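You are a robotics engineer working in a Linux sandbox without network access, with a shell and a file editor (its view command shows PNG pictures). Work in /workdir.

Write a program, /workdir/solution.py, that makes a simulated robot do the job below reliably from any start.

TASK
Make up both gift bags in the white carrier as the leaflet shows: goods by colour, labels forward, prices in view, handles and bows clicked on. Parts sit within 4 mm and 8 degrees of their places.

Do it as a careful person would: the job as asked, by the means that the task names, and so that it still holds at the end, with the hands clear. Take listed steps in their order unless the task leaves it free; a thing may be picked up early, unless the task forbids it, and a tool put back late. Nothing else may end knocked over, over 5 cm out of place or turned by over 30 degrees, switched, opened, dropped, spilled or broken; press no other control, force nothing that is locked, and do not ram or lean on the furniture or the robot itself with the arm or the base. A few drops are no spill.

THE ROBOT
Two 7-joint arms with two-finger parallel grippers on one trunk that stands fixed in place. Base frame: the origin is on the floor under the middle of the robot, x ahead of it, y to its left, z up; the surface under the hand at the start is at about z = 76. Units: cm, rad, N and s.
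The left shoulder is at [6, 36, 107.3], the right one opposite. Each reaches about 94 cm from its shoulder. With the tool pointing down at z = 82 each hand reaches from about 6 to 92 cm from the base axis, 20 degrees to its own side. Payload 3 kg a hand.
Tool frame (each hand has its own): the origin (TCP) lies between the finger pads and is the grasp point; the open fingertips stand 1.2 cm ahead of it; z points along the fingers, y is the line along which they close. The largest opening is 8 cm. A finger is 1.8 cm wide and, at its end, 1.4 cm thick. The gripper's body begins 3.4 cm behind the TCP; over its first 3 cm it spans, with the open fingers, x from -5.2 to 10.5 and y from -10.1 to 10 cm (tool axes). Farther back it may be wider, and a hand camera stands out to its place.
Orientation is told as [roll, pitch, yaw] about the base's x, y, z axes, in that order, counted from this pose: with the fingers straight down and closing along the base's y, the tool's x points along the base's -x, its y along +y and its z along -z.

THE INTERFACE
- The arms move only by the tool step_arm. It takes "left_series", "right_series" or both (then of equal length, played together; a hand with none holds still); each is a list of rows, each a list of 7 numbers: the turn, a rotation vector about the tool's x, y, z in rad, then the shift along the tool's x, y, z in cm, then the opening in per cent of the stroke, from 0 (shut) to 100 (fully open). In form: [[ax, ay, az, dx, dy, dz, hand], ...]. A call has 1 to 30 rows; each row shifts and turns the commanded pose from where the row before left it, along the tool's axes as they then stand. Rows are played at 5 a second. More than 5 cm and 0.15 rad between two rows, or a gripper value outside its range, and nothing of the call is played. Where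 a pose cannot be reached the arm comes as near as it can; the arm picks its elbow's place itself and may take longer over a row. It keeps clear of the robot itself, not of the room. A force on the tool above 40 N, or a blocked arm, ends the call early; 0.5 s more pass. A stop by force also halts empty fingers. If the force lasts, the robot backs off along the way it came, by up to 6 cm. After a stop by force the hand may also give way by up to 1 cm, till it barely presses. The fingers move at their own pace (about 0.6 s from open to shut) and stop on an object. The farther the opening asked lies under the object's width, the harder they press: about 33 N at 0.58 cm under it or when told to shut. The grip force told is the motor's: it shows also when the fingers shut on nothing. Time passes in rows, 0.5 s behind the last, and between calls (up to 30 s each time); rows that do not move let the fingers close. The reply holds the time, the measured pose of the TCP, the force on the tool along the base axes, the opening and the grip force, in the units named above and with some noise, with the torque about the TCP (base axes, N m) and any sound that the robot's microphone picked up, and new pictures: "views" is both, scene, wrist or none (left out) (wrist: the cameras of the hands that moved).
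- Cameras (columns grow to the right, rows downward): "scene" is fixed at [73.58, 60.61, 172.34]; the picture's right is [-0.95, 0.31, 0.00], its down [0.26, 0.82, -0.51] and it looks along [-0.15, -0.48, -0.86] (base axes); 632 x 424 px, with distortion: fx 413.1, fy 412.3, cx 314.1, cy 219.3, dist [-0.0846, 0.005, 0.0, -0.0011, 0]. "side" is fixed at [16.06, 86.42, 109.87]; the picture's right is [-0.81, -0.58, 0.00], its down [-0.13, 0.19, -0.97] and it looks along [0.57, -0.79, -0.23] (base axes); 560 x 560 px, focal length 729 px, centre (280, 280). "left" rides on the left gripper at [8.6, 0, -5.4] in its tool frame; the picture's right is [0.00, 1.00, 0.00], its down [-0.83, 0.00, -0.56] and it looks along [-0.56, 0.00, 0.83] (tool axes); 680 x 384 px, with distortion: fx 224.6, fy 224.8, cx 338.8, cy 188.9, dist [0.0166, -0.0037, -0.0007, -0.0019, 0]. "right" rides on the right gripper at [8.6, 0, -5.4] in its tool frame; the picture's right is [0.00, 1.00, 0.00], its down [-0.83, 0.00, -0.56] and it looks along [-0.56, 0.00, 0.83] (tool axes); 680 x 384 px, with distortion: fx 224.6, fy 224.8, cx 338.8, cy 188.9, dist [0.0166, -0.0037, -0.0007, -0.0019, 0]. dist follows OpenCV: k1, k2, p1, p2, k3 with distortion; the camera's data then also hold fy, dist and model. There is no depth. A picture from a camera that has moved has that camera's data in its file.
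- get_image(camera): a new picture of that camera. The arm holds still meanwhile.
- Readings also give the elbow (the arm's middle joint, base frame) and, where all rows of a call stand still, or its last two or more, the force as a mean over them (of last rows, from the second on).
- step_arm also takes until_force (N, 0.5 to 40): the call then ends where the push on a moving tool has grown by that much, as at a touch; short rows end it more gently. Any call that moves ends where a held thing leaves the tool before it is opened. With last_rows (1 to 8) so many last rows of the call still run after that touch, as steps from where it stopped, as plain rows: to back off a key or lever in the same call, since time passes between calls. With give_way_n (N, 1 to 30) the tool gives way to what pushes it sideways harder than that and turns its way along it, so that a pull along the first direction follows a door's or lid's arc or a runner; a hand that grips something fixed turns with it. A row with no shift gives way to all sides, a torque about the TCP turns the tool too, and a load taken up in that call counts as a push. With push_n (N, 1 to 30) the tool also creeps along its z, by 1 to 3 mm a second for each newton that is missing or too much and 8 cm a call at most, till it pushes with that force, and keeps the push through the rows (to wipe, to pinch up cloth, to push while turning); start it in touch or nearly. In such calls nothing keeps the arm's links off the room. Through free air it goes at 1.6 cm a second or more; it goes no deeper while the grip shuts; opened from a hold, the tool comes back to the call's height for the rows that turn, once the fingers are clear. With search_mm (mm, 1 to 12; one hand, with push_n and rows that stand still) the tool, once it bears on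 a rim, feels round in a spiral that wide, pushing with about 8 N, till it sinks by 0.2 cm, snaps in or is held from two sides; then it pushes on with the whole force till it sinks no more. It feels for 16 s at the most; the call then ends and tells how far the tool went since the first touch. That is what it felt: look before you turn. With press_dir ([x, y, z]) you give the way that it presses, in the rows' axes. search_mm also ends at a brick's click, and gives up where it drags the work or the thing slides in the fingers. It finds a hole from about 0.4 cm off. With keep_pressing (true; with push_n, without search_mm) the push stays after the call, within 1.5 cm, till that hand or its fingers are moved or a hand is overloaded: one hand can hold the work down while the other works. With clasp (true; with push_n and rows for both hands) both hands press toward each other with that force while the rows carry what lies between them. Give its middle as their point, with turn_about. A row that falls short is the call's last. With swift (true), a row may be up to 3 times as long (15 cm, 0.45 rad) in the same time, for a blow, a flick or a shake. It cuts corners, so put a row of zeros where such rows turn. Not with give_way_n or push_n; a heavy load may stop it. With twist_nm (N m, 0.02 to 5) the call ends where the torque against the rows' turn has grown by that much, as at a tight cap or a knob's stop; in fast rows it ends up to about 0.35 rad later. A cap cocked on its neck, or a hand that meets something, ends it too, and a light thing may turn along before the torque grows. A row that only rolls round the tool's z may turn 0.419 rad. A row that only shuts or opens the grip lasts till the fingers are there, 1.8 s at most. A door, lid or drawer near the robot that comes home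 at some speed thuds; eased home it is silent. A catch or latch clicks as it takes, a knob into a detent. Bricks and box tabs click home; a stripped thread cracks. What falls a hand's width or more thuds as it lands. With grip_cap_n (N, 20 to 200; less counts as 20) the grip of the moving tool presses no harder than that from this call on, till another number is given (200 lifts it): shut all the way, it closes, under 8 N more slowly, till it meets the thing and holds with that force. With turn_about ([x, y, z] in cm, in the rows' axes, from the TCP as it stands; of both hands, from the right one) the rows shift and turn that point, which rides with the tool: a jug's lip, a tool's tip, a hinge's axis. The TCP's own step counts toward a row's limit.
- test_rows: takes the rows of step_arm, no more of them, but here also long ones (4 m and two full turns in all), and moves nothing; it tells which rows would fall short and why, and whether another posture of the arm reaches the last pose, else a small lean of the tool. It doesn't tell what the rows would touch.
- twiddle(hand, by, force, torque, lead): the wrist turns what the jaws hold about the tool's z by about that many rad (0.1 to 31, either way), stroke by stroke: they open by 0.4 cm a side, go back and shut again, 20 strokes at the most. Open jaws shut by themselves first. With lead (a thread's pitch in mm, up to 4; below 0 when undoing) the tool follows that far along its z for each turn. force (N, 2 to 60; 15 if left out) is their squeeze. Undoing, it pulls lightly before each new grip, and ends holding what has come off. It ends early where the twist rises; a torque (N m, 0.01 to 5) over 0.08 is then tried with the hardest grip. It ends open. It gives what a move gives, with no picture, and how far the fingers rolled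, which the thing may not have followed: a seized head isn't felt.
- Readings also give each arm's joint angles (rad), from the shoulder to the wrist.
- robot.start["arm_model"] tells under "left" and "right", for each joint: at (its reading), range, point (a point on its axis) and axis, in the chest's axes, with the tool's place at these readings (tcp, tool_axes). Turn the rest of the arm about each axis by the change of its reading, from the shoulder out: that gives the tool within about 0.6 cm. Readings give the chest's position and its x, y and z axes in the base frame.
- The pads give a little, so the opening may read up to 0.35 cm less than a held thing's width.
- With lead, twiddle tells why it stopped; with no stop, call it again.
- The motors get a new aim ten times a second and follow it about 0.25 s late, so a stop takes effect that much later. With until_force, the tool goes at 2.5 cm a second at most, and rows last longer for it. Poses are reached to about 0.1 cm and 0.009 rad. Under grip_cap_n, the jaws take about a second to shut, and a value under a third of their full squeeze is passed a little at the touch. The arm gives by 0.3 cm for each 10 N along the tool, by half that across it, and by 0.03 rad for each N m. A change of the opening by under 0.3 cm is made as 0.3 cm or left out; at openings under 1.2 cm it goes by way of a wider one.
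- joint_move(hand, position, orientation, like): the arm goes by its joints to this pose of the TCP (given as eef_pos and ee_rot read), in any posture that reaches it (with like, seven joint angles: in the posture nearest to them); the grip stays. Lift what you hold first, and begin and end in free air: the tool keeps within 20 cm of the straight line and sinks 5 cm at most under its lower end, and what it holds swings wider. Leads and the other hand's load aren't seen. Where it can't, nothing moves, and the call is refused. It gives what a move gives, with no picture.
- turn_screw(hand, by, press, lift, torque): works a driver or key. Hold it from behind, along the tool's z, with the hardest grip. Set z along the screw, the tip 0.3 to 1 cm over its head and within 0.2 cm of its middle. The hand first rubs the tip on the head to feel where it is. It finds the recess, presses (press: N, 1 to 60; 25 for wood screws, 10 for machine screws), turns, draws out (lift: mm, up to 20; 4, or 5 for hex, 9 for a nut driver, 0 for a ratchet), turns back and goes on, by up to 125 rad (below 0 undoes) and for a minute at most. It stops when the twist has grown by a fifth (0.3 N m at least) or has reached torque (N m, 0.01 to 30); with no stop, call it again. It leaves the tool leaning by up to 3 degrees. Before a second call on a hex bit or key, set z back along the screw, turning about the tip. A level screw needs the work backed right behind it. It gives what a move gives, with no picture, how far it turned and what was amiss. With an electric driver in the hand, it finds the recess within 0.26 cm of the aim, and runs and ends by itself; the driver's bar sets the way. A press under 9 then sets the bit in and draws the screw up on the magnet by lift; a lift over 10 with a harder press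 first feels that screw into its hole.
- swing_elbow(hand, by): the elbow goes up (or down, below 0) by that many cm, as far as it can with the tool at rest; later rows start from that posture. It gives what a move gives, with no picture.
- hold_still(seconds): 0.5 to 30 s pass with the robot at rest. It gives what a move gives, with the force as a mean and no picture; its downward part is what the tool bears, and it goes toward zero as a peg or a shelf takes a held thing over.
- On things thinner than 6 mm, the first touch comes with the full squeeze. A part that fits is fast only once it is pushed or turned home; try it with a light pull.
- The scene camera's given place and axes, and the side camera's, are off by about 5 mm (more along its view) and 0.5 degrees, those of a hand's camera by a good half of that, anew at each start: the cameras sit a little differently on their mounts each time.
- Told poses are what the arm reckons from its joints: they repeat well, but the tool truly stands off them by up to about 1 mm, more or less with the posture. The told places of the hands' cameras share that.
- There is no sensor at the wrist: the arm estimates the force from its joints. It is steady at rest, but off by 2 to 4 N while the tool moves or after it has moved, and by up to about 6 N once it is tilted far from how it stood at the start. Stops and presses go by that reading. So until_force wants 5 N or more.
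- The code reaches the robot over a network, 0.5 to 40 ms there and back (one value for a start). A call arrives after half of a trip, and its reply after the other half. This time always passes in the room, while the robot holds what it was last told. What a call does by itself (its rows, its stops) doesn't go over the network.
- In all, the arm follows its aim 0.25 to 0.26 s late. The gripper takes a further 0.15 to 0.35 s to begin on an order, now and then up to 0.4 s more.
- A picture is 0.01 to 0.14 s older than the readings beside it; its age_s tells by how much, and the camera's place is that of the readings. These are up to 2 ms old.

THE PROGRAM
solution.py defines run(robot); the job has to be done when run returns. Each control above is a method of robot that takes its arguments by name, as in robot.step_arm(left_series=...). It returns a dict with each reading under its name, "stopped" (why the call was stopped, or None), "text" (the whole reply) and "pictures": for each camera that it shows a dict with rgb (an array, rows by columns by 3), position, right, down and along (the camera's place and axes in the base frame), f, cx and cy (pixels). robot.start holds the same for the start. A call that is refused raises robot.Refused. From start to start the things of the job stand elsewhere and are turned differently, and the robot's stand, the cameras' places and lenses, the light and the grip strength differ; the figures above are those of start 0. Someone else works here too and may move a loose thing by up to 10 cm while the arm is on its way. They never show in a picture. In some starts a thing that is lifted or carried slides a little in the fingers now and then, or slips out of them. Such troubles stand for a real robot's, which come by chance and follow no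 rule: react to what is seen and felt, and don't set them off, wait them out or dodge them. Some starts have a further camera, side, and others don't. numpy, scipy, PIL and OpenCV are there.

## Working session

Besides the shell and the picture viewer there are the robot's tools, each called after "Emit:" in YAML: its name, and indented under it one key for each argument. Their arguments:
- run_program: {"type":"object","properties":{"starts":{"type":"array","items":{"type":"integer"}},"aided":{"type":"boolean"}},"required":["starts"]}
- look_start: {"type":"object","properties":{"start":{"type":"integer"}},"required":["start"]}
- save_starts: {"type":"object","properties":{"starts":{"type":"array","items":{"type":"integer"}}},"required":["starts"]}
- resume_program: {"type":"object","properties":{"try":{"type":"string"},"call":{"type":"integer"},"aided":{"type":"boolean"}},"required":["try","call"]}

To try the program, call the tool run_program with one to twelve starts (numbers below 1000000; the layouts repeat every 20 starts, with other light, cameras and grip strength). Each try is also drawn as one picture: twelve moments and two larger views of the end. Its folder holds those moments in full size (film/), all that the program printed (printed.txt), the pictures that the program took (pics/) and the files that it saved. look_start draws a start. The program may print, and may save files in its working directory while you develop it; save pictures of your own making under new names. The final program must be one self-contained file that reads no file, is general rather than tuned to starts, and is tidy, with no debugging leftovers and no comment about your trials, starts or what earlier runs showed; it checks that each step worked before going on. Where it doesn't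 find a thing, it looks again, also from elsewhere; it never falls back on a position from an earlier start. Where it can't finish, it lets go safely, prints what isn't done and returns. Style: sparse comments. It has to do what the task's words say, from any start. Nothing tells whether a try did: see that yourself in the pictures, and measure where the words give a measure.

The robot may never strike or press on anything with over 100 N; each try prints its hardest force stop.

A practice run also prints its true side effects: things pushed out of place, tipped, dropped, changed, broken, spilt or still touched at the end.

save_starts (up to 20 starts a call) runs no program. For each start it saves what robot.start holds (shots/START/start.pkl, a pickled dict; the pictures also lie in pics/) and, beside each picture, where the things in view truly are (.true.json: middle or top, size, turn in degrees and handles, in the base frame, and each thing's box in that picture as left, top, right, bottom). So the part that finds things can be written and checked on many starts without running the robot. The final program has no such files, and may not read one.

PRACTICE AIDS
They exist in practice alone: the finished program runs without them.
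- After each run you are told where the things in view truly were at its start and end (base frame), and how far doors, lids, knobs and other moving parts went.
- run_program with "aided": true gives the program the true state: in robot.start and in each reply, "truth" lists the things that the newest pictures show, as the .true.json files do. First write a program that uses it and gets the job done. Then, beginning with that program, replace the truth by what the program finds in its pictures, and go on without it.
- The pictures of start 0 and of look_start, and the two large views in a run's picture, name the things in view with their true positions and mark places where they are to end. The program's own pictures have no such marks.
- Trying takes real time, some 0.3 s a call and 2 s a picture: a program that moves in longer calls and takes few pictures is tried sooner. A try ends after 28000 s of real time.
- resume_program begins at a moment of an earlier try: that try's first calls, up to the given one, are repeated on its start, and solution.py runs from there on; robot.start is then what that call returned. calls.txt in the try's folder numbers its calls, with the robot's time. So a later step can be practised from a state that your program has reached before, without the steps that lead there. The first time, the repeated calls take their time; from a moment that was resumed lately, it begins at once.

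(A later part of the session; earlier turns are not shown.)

```bash
cd /workdir && cat src/k_work.py
```

```text
# ---------------------------------------------------------------- handling the parts

# How high above its seat a part meets the rim that it has to pass.
ENTRY = {"tote": 1.45, "flag": 2.5, "pouf": 2.5, "gel": 9.05, "mist": 9.05, "handle": 2.55, "bow": 1.2}
CLICKING = ("handle", "bow")
SETBACKS = 4


class Astray(Trouble):
    """A thing is not where it was thought to be."""

    def __init__(self, thing, what):
        super().__init__(f"the {thing.name} {what}")
        self.thing = thing


def grips(arm, grasp):
    least = 0.3 if grasp.use == SHIFTS else 0.45 * grasp.width - 0.03
    return least < arm.width < grasp.width + 0.8 and (arm.opening == 0 or arm.squeeze > 1)


def sidesteps(kind):
    """The small changes of place to try in turn for a part that sticks; the first and the last are none."""
    along, across = ([frame(s * 0.17 * axis) for s in (1, -1)] for axis in (EX, EY))
    about = [turn(EZ, s * (1.3 if kind in ("tote", "handle") else 4)) for s in (1, -1)]
    return [np.eye(4), *across, *(about if kind == "bow" else along), *(across if kind == "bow" else about), np.eye(4)]


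class Job:
    def __init__(self, rig):
        self.rig, self.shunned, self.redone, self.trusted, self.inspected = rig, [], [], None, None

    def measure(self, views, *things, spreads=None):
        return measure(things, views, self.rig.known(*things), spreads)

    def expect(self, views, *things, spreads=None):
        """Measures things that must be there. One that was just found anew, or shows dimly in a hand, is trusted once."""
        trusted, self.trusted = self.trusted, None
        for thing in self.measure(views, *things, spreads=spreads):
            if thing is not trusted:
                self.trusted = thing if thing.holder and thing.clarity > 0.75 else None
                raise Astray(thing, "is not where it was")

    def look(self, thing, points, count, distance, views=()):
        """More pictures of a thing, by the nearer free hand if it can take them."""
        rig, found = self.rig, []
        for arm in sorted(rig.arms, key=lambda arm: -arm.side * thing.middle[1]):
            if len(found) < max(2, count - 1) and not arm.load:
                if not arm.other.load:
                    rig.clear(arm)
                found += glances(rig, arm, points, [thing], count - len(found), distance, from_above, [*views, *found])
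        return [*views, *found]

    def seek(self, thing):
        """Looks for a thing round where it was last; if it has gone from there, all over the table."""
        rig, line = self.rig, [thing]
        if thing.pose is None:
            found = find(thing, circuit(rig, 2), rig.known(), fallen=True)
        else:
            while line[0].host:
                line.insert(0, line[0].host)
            rig.withdraw()
            with rig.wary([lathe([(13, 0), (13, thing.shape.high[2])], BULK, 12)], shift(*thing.middle[:2], TABLE)):
                before, views = line[0].pose, self.look(line[0], ring(*thing.middle[:2], TABLE + 4, 7, 12), 5, 26)
            found = not any(t.adrift or self.measure(views, t) for t in line) and within(line[0], before, 1.5, 180)
            found = found or audit(rig, views + circuit(rig), thing)
            if thing.host and not within(thing, thing.host.pose @ thing.seat, 0.8, 8):
                thing.placed = False
        if not found:
            thing.lodge(None)
            thing.pose, thing.adrift = None, False
            raise Trouble(f"the {thing.name} was not found")
        self.trusted = thing

    def inspect(self, part):
        """Finds a part's pose anew from close by, for those that can lie in ways that look alike from afar."""
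        before, views = part.pose, self.look(part, dots(part), 5, 2.4 * part.shape.radius)
        others = self.rig.known(part)
        lead = refined(part, before, views, others, spread_for(part, before)).score - SURE[part.kind] - 0.05
        if not find(part, views, others, max(lead, 0)) or not within(part, before, 4, 181):
            part.put(before)
            self.expect(views, part)
        self.inspected = part.pose

    def nip(self, arm, grasp):
        """Closes the jaws on a bow's edges till they press lightly; squeezed hard, it would twist and jam on a finger."""
        for opening in np.arange(grasp.width - 1, 3.4, -0.5):
            self.rig.set_jaws(arm, opening)
            self.rig.play(arm, [], 2)
            if arm.squeeze > 2.5:
                return

    def take(self, arm, part, grasp):
        """Shuts the hand on a part that it stands off from."""
        rig, goal = self.rig, part.pose @ grasp.frame
        for away, speed, force in ((STANDOFF - 1.5, 6, None), (1.5, 2.5, 7), (0, 1.5, 6)):
            # The force reading is rough, so a touch counts only if it comes twice.
            target = goal @ shift(0, 0, -away)
            if all(apart(arm.pose, target)[0] > 0.4 and rig.creep(arm, target, speed, until_force=force) for _ in range(2)):
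                break
        if apart(arm.pose, goal)[0] < 0.4:
            if part.kind == "bow" and grasp.use == SHIFTS:
                self.nip(arm, grasp)
            else:
                rig.set_jaws(arm, 0)
            if grips(arm, grasp):
                part.lodge(None)
                arm.load, arm.grasp, part.holder = part, grasp, arm
                part.put(part.pose)
                part.squash(arm.width / grasp.width)
                return
        self.shunned.append((arm, grasp))
        rig.set_jaws(arm, grasp.opening)
        rig.slide(arm, goal @ shift(0, 0, -STANDOFF), 6)
        raise Astray(part, "could not be taken")

    def let_go(self, arm):
        arm.disown()
        self.rig.set_jaws(arm, arm.grasp.opening)
        self.rig.slide(arm, arm.aim @ shift(0, 0, -STANDOFF), 6)

    def still_held(self, arm):
        part = arm.load
        if part and not grips(arm, arm.grasp):
            part.adrift = True
            self.let_go(arm)
            raise Astray(part, "slipped out of the hand")

    def stand_off(self, arm, part, grasp):
        arm.opening = grasp.opening
        if not self.rig.reach(arm, part.pose @ grasp.frame @ shift(0, 0, -STANDOFF)):
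            self.shunned.append((arm, grasp))
            raise Trouble(f"no free way for the {arm.name} hand")

    def fetch(self, part, step):
        rig, arm, lift = self.rig, step.arm, lift_of(part)
        rig.clear(arm)
        self.stand_off(arm, part, step.grasp)
        view, board = rig.shoot(arm), next((t for t in rig.known() if t.kind == "board"), None)
        self.expect([view], part, spreads=[GLANCED])
        part.origin, socketed = part.pose, part.kind == "handle" and standing(part.pose) and not part.host
        self.take(arm, part, step.grasp)
        if board and socketed:
            self.draw_out(arm, board, view)
        else:
            rig.must(rig.slide(arm, moved(arm.aim, (0, 0, lift)), 5))
            self.still_held(arm)

    def draw_out(self, arm, board, before):
        """Lifts a handle well clear of its board. Should it jam and take the board along, both are set down again."""
        rig, handle, start = self.rig, arm.load, arm.aim
        flat = lambda view: refined(board, board.pose, [view], rig.known(board), RESTING, 12).score
        least = flat(before) - 0.15
        for extra in (0, 2.5):
            stop = rig.slide(arm, moved(start, (0, 0, LIFT["handle"] + extra)), 5)
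            rig.must(not rig.fell_short(stop) and stop)
            self.still_held(arm)
            if flat(rig.shoot(arm)) < least:
                rig.slide(arm, start, 2.5, until_force=12)
                self.let_go(arm)
                handle.put(handle.origin)
                raise Astray(handle, "jammed in its board")

    def drag(self, part, step):
        rig, arm, touch = self.rig, step.arm, part.pose @ step.grasp.frame
        rig.clear(arm)
        self.stand_off(arm, part, step.grasp)
        any(rig.creep(arm, moved(touch, (0, 0, height)), speed, until_force=force)
            for height, speed, force in ((2, 4, None), (-0.8, 1.5, 6)))
        rig.slide(arm, moved(arm.aim, (step.pose - part.pose)[:3, 3]), 2.5, until_force=20, push_n=9,
                  press_dir=(-arm.aim[2, :3]).tolist())
        rig.slide(arm, moved(arm.aim, (0, 0, 4)), 4, still=2)
        arm.aim, part.pose, part.adrift = arm.pose, step.pose, True
        self.seek(part)

    def carry(self, part, pose):
        arm = part.holder
        self.rig.clear(arm)
        self.rig.must(not self.rig.reach(arm, pose @ inv(arm.grip)) and f"no free way for the {part.name}")
        self.still_held(arm)

    def watch(self, part, host=None, drop=0):
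        """Measures a held part by pictures from both hands; tells whether it is held much as was thought."""
        rig, arm, before = self.rig, part.holder, part.pose
        things, count, wish = [part, host] if host else [part], 2, from_aside
        points = np.vstack([dots(part)] + [dots(t, t.shape.high[2] - 3) for t in things[1:]])
        subjects, aiming = things, host and part.kind == "bow"
        if aiming:
            points, subjects, count = apply(part.pose, ring(0, 0, 0.6, 1.2, 16)), [host], 3
            wish = lambda ways: 2 * from_aside(ways) + 1.5 * (ways @ host.pose[:3, 1]) ** 2
        elif part.kind in BOTTLES:
            wish = lambda ways: from_aside(ways) + 1.2 * ways @ part.pose[:3, 1]
        sweep = [Thing("hand", None, moved(arm.pose, (0, 0, -f * drop)), PALM) for f in (0.5, 1)]
        views = [rig.shoot(arm)]
        views += glances(rig, arm.other, points, subjects, count, 17, wish, views, sweep)
        self.still_held(arm)
        if not part.faced:
            self.measure(views, part)
            orient(part, views, rig.known(part))
        self.expect(views, *things)
        if aiming:
            sharpen(part, host, views, rig.known(*things))
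        return within(part, before, 1.5, 10)

    def rest(self, part, pose, careful=True):
        rig, arm, lift = self.rig, part.holder, LIFT[part.kind]
        self.carry(part, moved(pose, (0, 0, lift)))
        careful = careful and standing(pose)
        if careful and not self.watch(part, drop=lift):
            return
        any(rig.creep(arm, moved(pose, (0, 0, height)) @ inv(arm.grip), speed, until_force=6)
            for height, speed in ((lift - 0.5, 2.5), (1, 2.5), (-1, 1)))
        self.let_go(arm)
        part.put(moved(pose, (part.pose - pose)[:3, 3] * (1, 1, 0)))
        if careful:
            self.expect([rig.shoot(a) for a in rig.arms], part)

    def hand_over(self, part, step):
        rig, giver, taker = self.rig, part.holder, part.holder.other
        self.carry(part, step.pose)
        if self.watch(part) and passable(giver.grasp._replace(frame=inv(giver.grip)), step.taken, step.slack):
            self.stand_off(taker, part, step.taken)
            self.still_held(giver)
            self.expect([rig.shoot(a) for a in rig.arms], part, spreads=[GLANCED])
            self.take(taker, part, step.taken)
            self.let_go(giver)
            self.still_held(taker)

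    def lower(self, part, goal):
        """Lets a part down over the goal till it touches; returns how high above the goal that is."""
        rig, arm, entry = self.rig, part.holder, ENTRY[part.kind]
        height = lambda: part.pose[2, 3] - goal[2, 3]
        for level, speed in ((height(), 2.5), (entry + 1.2, 2.5), (entry + 0.3, 1.5), (entry - 0.8, 1), (0.7, 2.5), (-1, 1)):
            for _ in range(4):
                stop = level < height() + 0.3 and rig.creep(arm, moved(goal, (0, 0, level)) @ inv(arm.grip), speed, until_force=6)
                if not rig.fell_short(stop):
                    break
            if stop:
                break
        self.still_held(arm)
        return height()

    def press(self, part, clicks):
        """Presses a part home, harder each time; tells whether it has clicked or else withstands a light pull."""
        rig, arm = self.rig, part.holder
        for force in (13, 21, 31):
            if rig.clicks == clicks:
                rig.slide(arm, moved(arm.aim, (0, 0, -0.4 - force / 12)), 0.8, until_force=force)
        if rig.clicks > clicks:
            return True
        home, loads = arm.pose, []
        for height in (0.1, 1):
            rig.slide(arm, moved(home, (0, 0, height)), 1, still=3)
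            loads.append(arm.force[2])
        rig.slide(arm, home, 1, until_force=12)
        return loads[1] < min(loads[0], 0) - 3.5

    def insert(self, part, goal):
        """Lets a lined-up part down into its seat, and presses it home if it is to click; tells whether it went."""
        rig, arm, clicks, least = self.rig, part.holder, self.rig.clicks, np.inf
        for sidestep in sidesteps(part.kind):
            if np.isfinite(least):
                rig.must(rig.slide(arm, moved(arm.aim, (0, 0, 0.8)), 2.5))
            height = self.lower(part, goal @ sidestep)
            if height < 0.45 or rig.clicks > clicks:
                break
            if height < least - 0.12:
                least, goal = height, goal @ sidestep
        if part.kind in CLICKING:
            return rig.clicks > clicks or -0.7 < height < 0.95 and self.press(part, clicks)
        return -0.7 < height < 0.45

    def seat(self, part, host, seat):
        rig, arm, hover, before = self.rig, part.holder, HOVER[part.kind], host.pose
        self.carry(part, moved(host.pose @ seat, (0, 0, hover)))
        steady = self.watch(part, host, hover)
        host.put(levelled(host.pose))
        if not within(host, before, 0.7, 5):
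            host.put(before)
            raise Astray(host, "has moved")
        if steady and not part.faced:
            part.put(part.pose @ turn(EZ, 120 if part.kind == "mist" else 180))
        elif steady:
            goal = host.pose @ seat
            rig.must(rig.creep(arm, moved(goal, (0, 0, hover)) @ inv(arm.grip)))
            if not self.insert(part, goal):
                rig.slide(arm, moved(arm.aim, (0, 0, hover - part.pose[2, 3] + goal[2, 3])), 4)
                raise Trouble(f"the {part.name} did not go in")
            self.let_go(arm)
            if not self.verify(part, host, seat, part.kind in CLICKING):
                raise Astray(part, "is not in its seat")

    def dropped_in(self, part, host, seat, clicked):
        """Looks whether a part that slipped out over its seat has dropped into it."""
        goal = host.pose @ seat
        if np.linalg.norm((part.pose - goal)[:2, 3]) > 1.5:
            return False
        part.put(goal)
        if part.kind in BOTTLES:
            orient(part, self.look(part, dots(part), 4, 20), self.rig.known(part))
        part.adrift = not self.verify(part, host, seat, clicked)
        if part.adrift or part.kind in CLICKING and not clicked:
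            part.lodge(*(None, None) if part.adrift else (host, seat))
        return not part.adrift

    def verify(self, part, host, seat, fast):
        """Tells whether a part is in its seat. If it isn't fast there, and sits askew, it is to be set anew, twice at most."""
        part.lodge(host, seat)
        views, left, stood = [self.rig.shoot(a) for a in self.rig.arms], part.pose, host.pose
        for closer in (False, True):
            if closer:
                host.put(stood)
                part.put(left)
                views = self.look(part, dots(part, part.shape.middle[2]), 3, 17, views)
            lost = part in self.measure(views, part, host, spreads=(RELEASED, None))
            host.put(levelled(host.pose))
            part.placed = fast or not lost and within(part, host.pose @ seat, 0.3 if part.kind == "pouf" else 0.7, 6)
            part.askew = not part.placed
            if part.placed:
                return True
        part.placed = self.redone.count(part) > 1 and not lost
        self.redone.append(part)
        return not lost

    def jolted(self, bottle):
        """Looks at the loose goods next to a bottle that has toppled; tells whether any have to be set anew."""
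        near = [t for t in self.rig.known() if t.placed and t.kind in ("flag", "pouf")
                and np.linalg.norm((t.middle - bottle.middle)[:2]) < 20]
        for part in near:
            part.adrift = not self.verify(part, part.host, part.seat, False)
        return not all(part.placed for part in near)

    def advance(self, part, host, seat):
        """Plans a part's way anew, and does the first step of it."""
        vague = part.kind == "bow" or not part.faced or not standing(part.pose)
        if vague and not (part.holder or part.host) and part.pose is not self.inspected:
            self.inspect(part)
        step = plan(self.rig, part, host and host.pose @ seat, self.shunned)
        if step is None:
            raise Astray(part, "cannot be handled as it is")
        if step.action == "drag":
            self.drag(part, step)
        elif not part.holder:
            self.fetch(part, step)
        elif step.action == "rest":
            self.rest(part, step.pose)
        elif step.action == "pass":
            self.hand_over(part, step)
        else:
            self.seat(part, host, seat)

    def install(self, part, host=None, seat=None):
        """Works a part into its seat or, with no host, onto its foot."""
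        self.shunned, astray, setbacks, clicks = [], part if part.pose is None or part.adrift else None, 0, self.rig.clicks
        for _ in range(25):
            try:
                if part.holder and setbacks:
                    self.rig.play(part.holder, [], 3)
                    self.still_held(part.holder)
                if astray is part and host and part.adrift and self.dropped_in(part, host, seat, self.rig.clicks > clicks):
                    astray = None
                if astray and not astray.holder:
                    fell = astray.adrift and astray.kind in BOTTLES
                    self.seek(astray)
                    if fell and not standing(astray.pose) and self.jolted(astray):
                        break
                astray = None
                if part.placed if host else not part.holder and standing(part.pose):
                    return
                if host and host.kind != "carrier" and not host.placed:
                    break
                self.advance(part, host, seat)
            except Trouble as trouble:
                print(trouble)
                astray, setbacks = getattr(trouble, "thing", None), setbacks + 1
                if part.pose is None or host and host.pose is None or setbacks > SETBACKS:
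                    break
        if part.holder:
            self.put_down(part)

    def put_down(self, part):
        """Frees the hand: at a bare place, or where the part came from, or else on whatever lies below."""
        rig, arm, step = self.rig, part.holder, plan(self.rig, part, None)
        with suppress(Trouble):
            self.rest(part, step.pose if step else part.origin, careful=False)
        if arm.load:
            for _ in range(2):
                rig.slide(arm, moved(arm.aim, (0, 0, TABLE - dots(part)[:, 2].min() - 1)), 2.5, until_force=6)
            self.let_go(arm)
        part.adrift = True
```

```bash
cd /workdir && cat src/j_track.py && diff -r src tmp/src_041 | head -150
```

```text
# ---------------------------------------------------------------- keeping track of things

# How far (cm, degrees) a thing may be off, along and about the table's axes, or the tool's if it is held.
RESTING, LYING, SHIFTED = (0.25, 0.25, 0.1, 0.3, 0.3, 1.5), (0.25, 0.25, 0.2, 2, 2, 2), (1, 1, 0.05, 0.3, 0.3, 6)
GRIPPED, SLIPPED, RELEASED = (0.2, 0.1, 0.2, 1.2, 2, 2), (1, 0.2, 1, 3, 15, 6), (0.2, 0.2, 0.15, 2, 2, 2.5)
GLANCED, SPONGY = (0.12, 0.12, 0.05, 0.2, 0.2, 0.4), (0.3, 0.3, 0.3, 3, 3, 3)
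# The outline of a held pouf tells less about how it is turned than the fingers do.
ROUNDED, SLID = (0.2, 0.1, 0.2, 0.8, 0.8, 1.2), (1, 0.2, 1, 0.8, 0.8, 1.2)
# The least share of its edges that pictures bear out for a thing that is where it is thought to be.
SEEN = {"leaflet": 0.3, "carrier": 0.62, "tote": 0.42, "flag": 0.5, "pouf": 0.5, "gel": 0.33, "mist": 0.38,
        "handle": 0.42, "bow": 0.3}
# A squeezed bow's outline is turned by so many degrees against its clip.
RIBBON_TWIST = 2


def levelled(pose):
    return upright(*pose[:3, 3], heading(pose[:3, 0]))


def slips(part):
    """Poses that a part may have slid or swung to between the fingers: the likely ones, and the others."""
    tool = part.holder.pose
    sag = unit(tool[2, :3] * (-1, 0, -1))
    likely, others = ([frame(far * sag) @ turn(EY, side * angle) for far in (0, 1, 2) for angle in angles for side in (1, -1)]
                      for angles in ((14, 32), (48, 64, 80)))
    likely += [frame(sag), frame(2 * sag), turn(EX, 16), turn(EX, -16)]
    others += [turn(EX, a) @ turn(EY, b) for a in (-32, -16, 16, 32) for b in (-32, -14, 14, 32)]
    return [[tool @ move @ part.holder.grip for move in moves] for moves in (likely, others)]


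def track(thing, views, others, spread=None):
    """The belief that a thing has stayed put, unless a wider search explains the views clearly better."""
    held = thing.holder is not None
    anchor = thing.holder.pose if held else frame(thing.middle)
    if spread is None and held:
        spread = {"bow": SPONGY, "pouf": ROUNDED}.get(thing.kind, GRIPPED)
    elif spread is None:
        spread = RESTING if spread_for(thing, thing.pose) is UPRIGHT else LYING

    def trial(spread, start, reach):
        belief = Belief(thing, anchor, spread, start)
        fit([belief], views, others, reach)
        return belief

    if spread is GLANCED:
        return trial(spread, thing.pose, 8)
    wide, ample = (SLID, 0.5) if thing.kind == "pouf" else (SLIPPED, max(0.48, SEEN.get(thing.kind, 0) + 0.12))
    stayed, rivals = trial(spread, thing.pose, 8), [trial(wide if held else SHIFTED, thing.pose, 20)]
    for poses, enough in zip(slips(thing), (ample, SEEN[thing.kind])) if held else ():
        if max(b.score for b in (stayed, *rivals)) < enough:
            rivals += [trial(SLIPPED, T, 14) for T in poses]
    if thing.kind == "pouf" and thing.host and stayed.score < SEEN["pouf"]:
        rivals += [trial(TUMBLED, thing.pose @ shift(0, 0, 1.5) @ turn(EX, -a) @ shift(0, 0, -1.5), 14) for a in (20, 35)]
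    best = max(rivals, key=lambda b: b.score)
    return trial(spread, best.pose, 8) if best.score > stayed.score + 0.08 and best.support > stayed.support else stayed


def measure(things, views, others, spreads=None):
    """Updates things that the same views show, above all with respect to each other; returns those that are missed."""
    beliefs = []
    for thing, spread in zip(things, spreads or [None] * len(things)):
        beliefs.append(track(thing, views, others + [t for t in things if t is not thing], spread))
    if len(beliefs) > 1:
        fit(beliefs, views, others, 5, 0.1)
    missed = []
    for belief in beliefs[::-1]:
        thing = belief.thing
        held, crowded = (0.55, 0.75) if thing.kind == "tote" else (0.85, 1)
        thing.clarity = belief.score / SEEN[thing.kind] / (held if thing.holder else crowded if len(thing.guests) > 1 else 1)
        if thing.clarity >= 1:
            thing.put(belief.pose)
        if thing.clarity < 1 and belief.support > 20 * belief.score or belief.support < 5:
            missed.append(thing)
    return missed[::-1]


def sharpen(bow, handle, views, others):
    """Sets a held bow by its clip alone, since the ribbon is too vague to aim by."""
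    solids, hub = bow.shape.solids, shift(0, 0, bow.shape.high[2] - 2)
    clip = Thing("bow", bow.colour, bow.pose, Shape(solids[:3] + [Solid(s.corners, BULK) for s in solids[3:]]))
    prongs = np.vstack([(s.corners + 2 * s.corners.mean(0)) / 3 for s in solids[1:3]])
    starts = [bow.pose @ shift(0, y, 0) for y in (0, -0.3, 0.3)] + [bow.pose @ hub @ turn(EX, a) @ inv(hub) for a in (-10, 10)]
    beliefs = [Belief(clip, T @ shift(0, 0, 1), (0.25, 0.25, 0.25, 0.7, 0.7, 0.7), T) for T in starts]
    for belief, doubt in zip(beliefs, (0, 0, 0, 0.12, 0.12)):
        fit([belief], views, others + [handle], 8)
        # The edges also match with one prong taken for the other, but then a prong lies off the colour.
        tints = [tint(sample(v.rgb, v.project(apply(belief.pose, prongs))[None]), bow.colour) for v in views]
        belief.score += np.mean(tints) - doubt
    best = max(beliefs, key=lambda b: b.score)
    bow.put((best.pose if best.score > 1 else bow.pose) @ turn(EZ, RIBBON_TWIST))


def offset(part, goal):
    """How far (cm, degrees) a part's middle is from where it would be at the goal."""
    middle = frame(SHAPES[part.kind].middle)
    return apart(part.pose @ middle, goal @ middle)


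def within(part, goal, far, wide):
    return np.less(offset(part, goal), (far, wide)).all()


def family(thing):
    return [thing] + [member for guest in thing.guests for member in family(guest)]


def audit(rig, views, wanted):
    """Checks on all that lies about, and searches for what has gone; tells whether the wanted thing is accounted for."""
    stands, moves, found = [t for t in rig.known() if t.kind in ("tray", "board")], [np.eye(4)], True
    for thing in rig.known(*stands):
        if thing is wanted or not (thing.holder or thing.host):
            before, others = thing.pose, rig.known(*family(thing))
            shown = best_views(thing, before, views)
            missed = thing.adrift or (measure([thing], shown, others) if shown else thing is wanted)
            if missed and not find(thing, views, others, fallen=True) and thing is wanted:
                found = bool(shown) and not thing.adrift and thing.clarity > 0.7
            if not within(thing, before, 2, 180):
                thing.lodge(None)
                moves.append(levelled(thing.pose) @ inv(levelled(before)))
    for stand in stands:
        poses = [upright(*T[:2, 3], TABLE, heading(T[:3, 0])) for T in np.array(moves) @ stand.pose]
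        stand.pose = max((refined(stand, T, views, rig.known(stand), SHIFTED) for T in poses), key=lambda b: b.score).pose
    return found
diff -r src/k_work.py tmp/src_041/k_work.py
141,143c141,142
<         view, board = rig.shoot(arm), next((t for t in rig.known() if t.kind == "board"), None)
<         self.expect([view], part, spreads=[GLANCED])
<         part.origin, socketed = part.pose, part.kind == "handle" and standing(part.pose) and not part.host
---
>         self.expect([rig.shoot(arm)], part, spreads=[GLANCED])
>         part.origin = part.pose
145,164c144,145
<         if board and socketed:
<             self.draw_out(arm, board, view)
<         else:
<             rig.must(rig.slide(arm, moved(arm.aim, (0, 0, lift)), 5))
<             self.still_held(arm)
< 
<     def draw_out(self, arm, board, before):
<         """Lifts a handle well clear of its board. Should it jam and take the board along, both are set down again."""
<         rig, handle, start = self.rig, arm.load, arm.aim
<         flat = lambda view: refined(board, board.pose, [view], rig.known(board), RESTING, 12).score
<         least = flat(before) - 0.15
<         for extra in (0, 2.5):
<             stop = rig.slide(arm, moved(start, (0, 0, LIFT["handle"] + extra)), 5)
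<             rig.must(not rig.fell_short(stop) and stop)
<             self.still_held(arm)
<             if flat(rig.shoot(arm)) < least:
<                 rig.slide(arm, start, 2.5, until_force=12)
<                 self.let_go(arm)
<                 handle.put(handle.origin)
<                 raise Astray(handle, "jammed in its board")
---
>         rig.must(rig.slide(arm, moved(arm.aim, (0, 0, lift)), 5))
>         self.still_held(arm)
diff -r src/x_dev.py tmp/src_041/x_dev.py
112,116d111
< _refined = refined
< def refined(thing, pose, views, *a):
<     r = _refined(thing, pose, views, *a)
<     if thing.kind == 'board' and len(views) == 1: note('   board s%.2f n%d' % (r.score, r.support))
<     return r
```

```bash
cd /workdir && cat src/d_sight.py && cat src/c_parts.py
```

```text
# ---------------------------------------------------------------- pictures

def ramp(x, low, high):
    return np.clip((x - low) / (high - low), 0, 1)


def tint(rgb, colour):
    """How surely white-balanced pixels have this colour, from 0 to 1."""
    r, g, b = np.moveaxis(np.log(np.maximum(rgb, 0) + 0.03), -1, 0)
    if colour == "purple":
        return ramp(b - g, 0.08, 0.3) * ramp(b - r, -0.15, 0.0)
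    return ramp(r - b, 0.55, 1.0) * ramp(g - b, 0.05, 0.2) * ramp(r - g, 0.2, 0.35)


def sample(image, pixels):
    flat = pixels.reshape(-1, pixels.shape[-2], 2).astype(np.float32)
    values = cv2.remap(image, flat, None, cv2.INTER_LINEAR, borderMode=cv2.BORDER_REPLICATE)
    return values.reshape(pixels.shape[:-1] + image.shape[2:])


class Lens:
    """What is learnt about one hand camera: how it truly sits, and what white looks like to it."""

    def __init__(self):
        self.fix, self.white = np.eye(4), np.array([200, 180, 160], np.float32)


class View:
    """An undistorted picture, with the bodies (shape, frame) of the robot that stood in the way."""

    def __init__(self, picture, lens, screens):
        self.K = np.array([[picture["f"], 0, picture["cx"]], [0, picture.get("fy", picture["f"]), picture["cy"]], [0, 0, 1]])
        self.size = np.array(picture["rgb"].shape[1::-1])
        maps = cv2.initUndistortRectifyMap(self.K, np.array(picture.get("dist", np.zeros(5))), None, self.K,
                                           tuple(self.size), cv2.CV_32FC1)
        self.raw = cv2.remap(picture["rgb"], *maps, cv2.INTER_CUBIC, borderMode=cv2.BORDER_REPLICATE)
        U, _, V = np.linalg.svd(np.array([picture["right"], picture["down"], picture["along"]]).T)
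        self.told, self.lens, self.screens = frame(picture["position"], U @ V), lens, screens

    @property
    def pose(self):
        return self.told @ self.lens.fix

    @property
    def rgb(self):
        return self.raw / self.lens.white

    @property
    def pale(self):
        return np.minimum.reduce(cv2.split(self.rgb))

    def project(self, points):
        local = apply(inv(self.pose), points)
        return local[..., :2] / np.maximum(local[..., 2:], 1e-3) * np.diag(self.K)[:2] + self.K[:2, 2]

    def rays(self, pixels):
        return unit(np.concatenate([(pixels - self.K[:2, 2]) / np.diag(self.K)[:2], np.ones_like(pixels[..., :1])], -1))

    def shows(self, points, bodies=(), grow=0.15):
        pixels = self.project(points)
        shown = ((pixels > 4) & (pixels < self.size - (5, 26))).all(1)
        for shape, T in (*self.screens, *bodies):
            if shown.any():
                shown[shown] = ~shape.hides(T, self.pose[:3, 3], points[shown], grow)
        return shown


# ---------------------------------------------------------------- fitting shapes to pictures

def outline(shape, T, eye):
    """The edges of a shape that show from the eye: points, tangents, inward hints, looks, and which bound it."""
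    e = shape.edges
    toward = apply(inv(T), eye) - e[:, :3]
    one, other = (toward * e[:, 6:9]).sum(1) > 0, (toward * e[:, 9:12]).sum(1) > 0
    bend = (e[:, 6:9] * e[:, 9:12]).sum(1)
    keep = (one != other) | (one & other & ((bend < 0.5) | (bend > 0.99995)))
    keep[keep] = ~shape.hides(T, eye, apply(T, e[keep, :3]), -0.03)
    e, R = e[keep], T[:3, :3].T
    return apply(T, e[:, :3]), e[:, 3:6] @ R, -(e[:, 6:9] + e[:, 9:12]) @ R, e[:, 12], (one != other)[keep]


def edge_cues(thing, T, view, bodies, reach):
    """For each edge point in view: the picture's normal there, and where and how strongly edges lie along it."""
    points, tangents, inward, looks, bounding = outline(thing.shape, T, view.pose[:3, 3])
    pixels = view.project(points)
    along = view.project(points + 0.01 * tangents) - pixels
    keep = view.shows(points, bodies) & (np.linalg.norm(along, axis=1) > 1e-4 * view.K[0, 0] / 3)
    if keep.sum() < 3:
        return None
    points, pixels, along, looks, bounding = points[keep], pixels[keep], unit(along[keep]), looks[keep], bounding[keep]
    normals = along[:, ::-1] * (1, -1)
    inward = view.project(points + 0.01 * inward[keep]) - pixels
    normals *= np.where((normals * inward).sum(1, keepdims=True) > 0, -1, 1)
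    steps = np.arange(-reach - 3, reach + 4.0)
    grid, rgb = pixels[:, None] + steps[:, None] * normals[:, None], view.rgb
    profile = sum(sample(rgb, grid + k * along[:, None]) for k in (-1.5, 0, 1.5)) / 3
    slope = np.linalg.norm(profile[:, 3:-1] - profile[:, 1:-3], axis=2)
    before, here, after = slope[:, :-2], slope[:, 1:-1], slope[:, 2:]
    peak = (here > before) & (here >= after)
    offsets = steps[3:-3] + 0.5 * (after - before) / np.maximum(2 * here - before - after, 1e-6) * peak
    contrast = here / (profile[:, 3:-3].mean(2) + 0.25)
    weights = peak * contrast ** 2 / (contrast ** 2 + 0.08 ** 2)
    if thing.colour and (looks == TINT).any():
        own = tint(profile, thing.colour)
        inside, outside = own[:, 1:-5], own[:, 6:]
        gate = np.where(bounding[:, None], inside * (1 - 0.7 * outside), np.minimum(inside, outside) * 0.6)
        weights *= np.where(looks[:, None] == TINT, gate, 0.6)
    return points, pixels, normals, offsets, weights


def adjoint(T, centre):
    """Maps a small motion in the frame T to one in world axes about the centre."""
    R, A = T[:3, :3], np.zeros((6, 6))
    A[:3, :3], A[3:, 3:], A[:3, 3:] = R, R, np.cross(T[:3, 3] - centre, R.T).T
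    return A


class Belief:
    """A frame that a thing is tied to, and how far (cm, degrees) it may be off along and about that frame's axes."""

    def __init__(self, thing, anchor, spread, start=None):
        self.thing, self.anchor, self.spread = thing, anchor, np.array(spread) * ([1] * 3 + [np.pi / 180] * 3)
        self.prior = self.pose = thing.pose if start is None else start
        self.score = self.support = 0.0


def fit(beliefs, views, others=(), reach=12, play=0.04):
    """Moves the beliefs, and each camera a little, till the things' edges and prints meet those in the views."""
    centre, n = beliefs[0].thing.middle, len(beliefs)
    about = lambda x: shift(*centre) @ twist(x) @ shift(*-centre)
    drift = np.zeros((len(views), 6))
    for blur in [b for b in (reach / 2.5, reach / 6) if b > 1.5] + [1.2]:
        cues = []
        for i, belief in enumerate(beliefs):
            bodies = [(t.shape, t.pose) for t in others] + [(b.thing.shape, b.pose) for b in beliefs if b is not belief]
            for j, view in enumerate(views):
                T = about(-drift[j]) @ belief.pose
                for cue in (edge_cues(belief.thing, T, view, bodies, int(2.5 * blur + 1)),
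                            *(p.cues(T, view, bodies, 2.5 * blur + 1) for p in belief.thing.prints)):
                    if cue is not None:
                        cues.append((i, j, apply(inv(T), cue[0]), *cue[1:]))
        for sigma in blur * np.array([1, 1, 0.85, 0.7, 0.6, 0.5]):
            H, g, tally = np.zeros((6 * (n + len(views)),) * 2), np.zeros(6 * (n + len(views))), np.zeros((n, 2))
            for i, j, local, pixels, normals, offsets, weights in cues:
                view, points = views[j], apply(about(-drift[j]) @ beliefs[i].pose, local)
                now, C = view.project(points), view.pose
                miss = offsets - ((now - pixels) * normals).sum(1, keepdims=True)
                odds = weights * np.exp(-0.5 * (miss / sigma) ** 2)
                total = odds.sum(1)
                trust, miss = total / (total + 0.1), (odds * miss).sum(1) / (total + 1e-9)
                pull = np.c_[normals * view.K[0, 0], -(normals * (now - view.K[:2, 2])).sum(1)] @ C[:3, :3].T
                pull /= ((points - C[:3, 3]) @ C[:3, 2])[:, None]
                J = np.c_[pull, np.cross(points - centre, pull)]
                w = trust * min(1, 120 / len(points)) / (0.7 + 0.3 * sigma) ** 2
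                rows = np.r_[6 * i:6 * i + 6, 6 * (n + j):6 * (n + j) + 6]
                J = np.c_[J, -J]
                H[np.ix_(rows, rows)] += J.T @ (J * w[:, None])
                g[rows] += J.T @ (w * miss)
                tally[i] += np.minimum(total / 0.25, 1).sum(), len(points)
            ties = [(b.anchor, b.spread, shift(*-centre) @ b.pose @ inv(b.prior) @ shift(*centre)) for b in beliefs]
            ties += [(v.pose, np.array([play] * 3 + [0.001] * 3), twist(x)) for v, x in zip(views, drift)]
            for k, (anchor, spread, gone) in enumerate(ties):
                W = np.linalg.inv(adjoint(anchor, centre)) / spread[:, None]
                H[6 * k:6 * k + 6, 6 * k:6 * k + 6] += W.T @ W
                g[6 * k:6 * k + 6] -= W.T @ W @ np.r_[gone[:3, 3], rotvec(gone)]
            step = np.linalg.solve(H, g).reshape(-1, 6)
            drift += step[n:]
            for belief, x, (met, seen) in zip(beliefs, step, tally):
                belief.pose, belief.score, belief.support = about(x) @ belief.pose, met / max(seen, 10), met
    return drift


# ---------------------------------------------------------------- the hand and the parts
# A part's frame has x to its right, y to its back and z up, from the middle of its foot.

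CAMERA = frame((8.6, 0, -5.4), np.array([[0, 1, 0], [-0.8264, 0, -0.5632], [-0.5632, 0, 0.8264]]).T)


def mirrored(levels):
    return [(x * a, y * b, z) for x, y, z in levels for a in (-1, 1) for b in (-1, 1)]


PALM = Shape([Solid(mirrored([(1.9, 10.2, -3.4), (3.2, 10.3, -8), (3.2, 10.3, -10.5)]), BULK),
              box((-5.3, 0), (-1.5, 1.5), (-9.5, -4.2)), box((8.75, 10.7), (-1.5, 1.5), (-8.1, -4.4)),
              rod((3, 0, -10), (9, 0, -7.2), 0.9, BULK, 6), lathe([(4.7, -10), (5.2, -29)], BULK, 8),
              rod((0, 0, -14), (-6.3, -6.3, -14), 3.2, BULK, 6)], step=1.3)


@lru_cache(None)
def fingers(opening):
    levels = ((0.9, 1.4, 1.2), (1.0, 1.55, -0.7), (1.05, 2.6, -2.6), (1.05, 2.6, -3.5))
    return Shape([Solid([(x, side * (opening / 2 + y), z) for half, thick, z in levels
                         for x in (-half, half) for y in (0, thick)], BULK) for side in (-1, 1)], step=0.4)


def oblong(xs, ys, z):
    return [(xs[0], ys[0], z), (xs[1], ys[0], z), (xs[1], ys[1], z), (xs[0], ys[1], z)]


def tote_shape():
    solids = [box((-6.45, 6.45), (-5.35, 5.35), (0, 0.2), TINT), box((-6.15, 6.15), (-5.05, 0.05), (0.2, 7), TINT),
              box((-6.15, 6.15), (0, 5.05), (0.2, 3.5), TINT)]
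    octagon = [(x - 2.6, y + 2.62, 3.5) for x, y in ((3.4, 1.15), (2.15, 2.4), (-2.15, 2.4), (-3.4, 1.15),
                                                     (-3.4, -1.15), (-2.15, -2.4), (2.15, -2.4), (3.4, -1.15))]
    marks = [mark(corners, EZ) for corners in (octagon, ring(3.65, 2.6, 3.5, 2.4, 40), oblong((2.75, 6.05), (-4.6, -4.2), 7),
                                               oblong((-6.1, 2.35), (-5, -0.25), 7))]
    for s in (-1, 1):
        for zs, look in (((8.85, 9.5), TINT), ((0.2, 8.85), CLEAR)):
            solids += [box((s * 6.15, s * 6.45), (-5.35, 5.35), zs, look), box((-6.45, 6.45), (s * 5.05, s * 5.35), zs, look)]
        solids.append(box((s * 6.44, s * 7.8), (-0.78, 0.78), (5.7, 9.15), TINT))
        marks.append(mark(ring(s * 7.1, 0, 9.15, 0.45, 10), EZ))
    return Shape(solids, marks)


def carrier_shape():
    solids = [box((-16.5, 16.5), (s * 5.62, s * 6.6), (0, 2.4), PLAIN) for s in (-1, 1)]
    solids += [box(xs, (-6.6, 6.6), (0, 2.4), PLAIN) for xs in ((-16.5, -15.52), (-2.1, 2.1), (15.52, 16.5))]
    return Shape(solids + [box((-16, 16), (-6, 6), (0, 0.95))], prints=[Print("carrier", 0.15, 2.25, flat(-6.6))], step=0.8)


def handle_shape():
    arc = [(2.6 + 4.5 * np.cos(a), 0, 11.6 + 4.5 * np.sin(a)) for a in np.linspace(0, np.pi / 2, 9)]
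    half = np.array([(7.1, 0, 0)] + arc)
    line = np.vstack([half, half[::-1] * (-1, 1, 1)])
    return Shape([rod(a, b, 0.3, TINT) for a, b in zip(line, line[1:])], step=0.4)


def gel_shape():
    prints = [Print(colour + " gel", 0.1, 11.8, wrapped(3.3, 2.25), colour) for colour in COLOURS]
    return Shape([lathe([(1.82, 13.9), (1.82, 16.85), (1.7, 17)], TINT),
                  lathe([(2.6, 0.2), (3.15, 1.1), (3.2, 2.0), (3.2, 11.2), (2.7, 12.7)], TINT, squash=0.675),
                  lathe([(2.7, 0), (3.3, 1), (3.3, 12), (2, 13.9)], CLEAR, 16, 0.69)],
                 prints=prints + [Print("gel back", 0.1, 7.8, wrapped(-3.3, -2.25))])


def mist_shape():
    return Shape([lathe([(2.15, 0.2), (2.15, 13.7)], TINT), lathe([(1.17, 15.0), (1.17, 16.65)], PLAIN),
                  lathe([(0.6, 17.2), (0.6, 18.7)], PLAIN, 16),
                  lathe([(2.25, 0), (2.25, 14.3), (1.6, 15)], CLEAR, 16), lathe([(1.6, 15), (1.6, 19.4)], CLEAR, 16)],
                 prints=[Print(colour + " mist", 0.1, 13.4, wrapped(2.25, 2.25), colour) for colour in COLOURS])


LEAF = [(-3.05, 1.4, 3), (-3.35, 1.3, 4), (-3.45, 1.3, 5), (-3.25, 1.3, 6), (-2.85, 1.3, 7), (-2.15, 1.4, 8), (-1.45, 1.2, 9)]


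def pouf_shape():
    rings = [ring(-0.05, 0.05, 4.52 + 4.45 * np.sin(a), 3.5 * np.cos(a) ** 0.89, 24, 0.6 / np.cos(a) ** 0.22)
             for a in np.linspace(-1.45, 1.45, 13)]
    leaf = [(x + dx, y, z) for x, _, z in LEAF[:5] + [(-3.05, 0, 8.8), (-1.25, 0, 9.5)] for dx in (-0.3, 0.3) for y in (0.6, 2)]
    return Shape([Solid(np.vstack(rings), TINT), Solid(leaf, BULK)])


def bow_shape():
    clip = [box((-0.9, 0.9), ys, zs, TINT) for ys, zs in (((-0.58, 0.58), (1.15, 2.7)), ((-0.58, -0.36), (0, 1.15)),
                                                          ((0.36, 0.58), (0, 1.15)))]
    lobes = [Solid(corners.reshape(-1, 3) * 0.04 - (4.5, 4.5, 0), TINT) for corners in pattern("bow")]
    return Shape(clip + lobes + [box((-0.5, 0.5), (-1.1, 0.6), (2.6, 3.7))], step=0.4)


def flag_shape():
    return Shape([box((-2.1, 2.1), (-0.1, 0.1), (5.5, 9.5), PLAIN), box((-1.5, 1.5), (-0.1, 0.1), (0, 5.5), PLAIN)],
                 prints=[Print("flag", 0.1, 9.3, flat(-0.1))], step=0.4)


def leaflet_shape():
    card, prop = (Solid([(x, y, z) for x in (-half, half) for y, z in ((0, 0), (7.4, 29.6), (back, 0))], BULK)
                  for half, back in ((21.4, 0.4), (15.5, 11.5)))
    return Shape([card, prop], prints=[Print("leaflet", 0.4, 30, flat(0, 14))], step=1.2)


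def tray_shape():
    solids = [box((-13.3, 13.3), (-12.5, 12.5), (0, 0.8), PLAIN)]
    for y in (-9.4, -1.8):
        solids += [box((4.3, 13.3), (y + s * 2.4, y + s * 2.7), (0.8, 3), PLAIN) for s in (-1, 1)]
        solids += [box(xs, (y - 2.7, y + 2.7), (0.8, 3), PLAIN) for xs in ((4.3, 4.6), (13, 13.3))]
    for y in (5.2, 10.7):
        solids.append(box((7.3, 11.7), (y - 0.65, y + 0.65), (0.8, 2.3), PLAIN))
    return Shape(solids, step=0.7)


def board_shape():
    solids = [box((-13, 13), (-14.75, 14.75), (0, 0.8), PLAIN)]
    solids += [box((x - 1, x + 1), (y - 1, y + 1), (0.8, 4.8), PLAIN) for x in (-7.1, 7.1) for y in (7, 12.5)]
    solids += [box((-9.7, -6.7), (y - 0.3, y + 0.3), (0.8, 2.7), PLAIN) for y in (-10.35, -2.85)]
    return Shape(solids, step=0.5)


SHAPES = {"tray": tray_shape(), "board": board_shape(), "leaflet": leaflet_shape(), "carrier": carrier_shape(),
          "tote": tote_shape(), "flag": flag_shape(), "pouf": pouf_shape(), "gel": gel_shape(), "mist": mist_shape(),
          "handle": handle_shape(), "bow": bow_shape()}
RIBBON = Shape([Solid(np.vstack([solid.corners for solid in SHAPES["bow"].solids[3:]]), BULK)])
FLAG_SLOTS, HANDLE_SLOTS = [shift(9.5, y, 0) for y in (5.2, 10.7)], [shift(0, y, 0) for y in (7, 12.5)]


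class Thing:
    """A thing on the table, in a hand (its holder) or in another thing (its host)."""

    def __init__(self, kind, colour=None, pose=None, shape=None):
        self.kind, self.colour, self.pose, self.shape = kind, colour, pose, shape or SHAPES[kind]
        self.name = f"{colour} {kind}" if colour else kind
        self.prints = [p for p in self.shape.prints if p.colour in (None, colour)]
        self.holder = self.host = self.origin = self.seat = None
        self.placed = self.askew = self.adrift = False
        self.guests, self.faced, self.clarity = [], True, 1.0

    @property
    def middle(self):
        return apply(self.pose, self.shape.middle)

    def put(self, pose):
        for guest in self.guests:
            guest.put(pose @ (guest.seat if self.pose is None or guest.pose is None else inv(self.pose) @ guest.pose))
        self.pose = pose
        if self.holder:
            self.holder.grip = inv(self.holder.pose) @ pose

    def squash(self, ratio):
        """A soft part gives along the line on which the fingers close, and springs back."""
        self.shape = SHAPES[self.kind]
        if self.kind in ("bow", "pouf") and ratio < 0.94:
            squeeze = inv(self.holder.grip) @ np.diag([1, ratio, 1, 1]) @ self.holder.grip
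            self.shape = Shape([Solid(apply(squeeze, s.corners), s.look) for s in self.shape.solids], step=0.5)

    def lodge(self, host, seat=None):
        if self.host:
            self.host.guests.remove(self)
        self.host, self.seat, self.placed = host, seat, False
        if host:
            host.guests.append(self)
```

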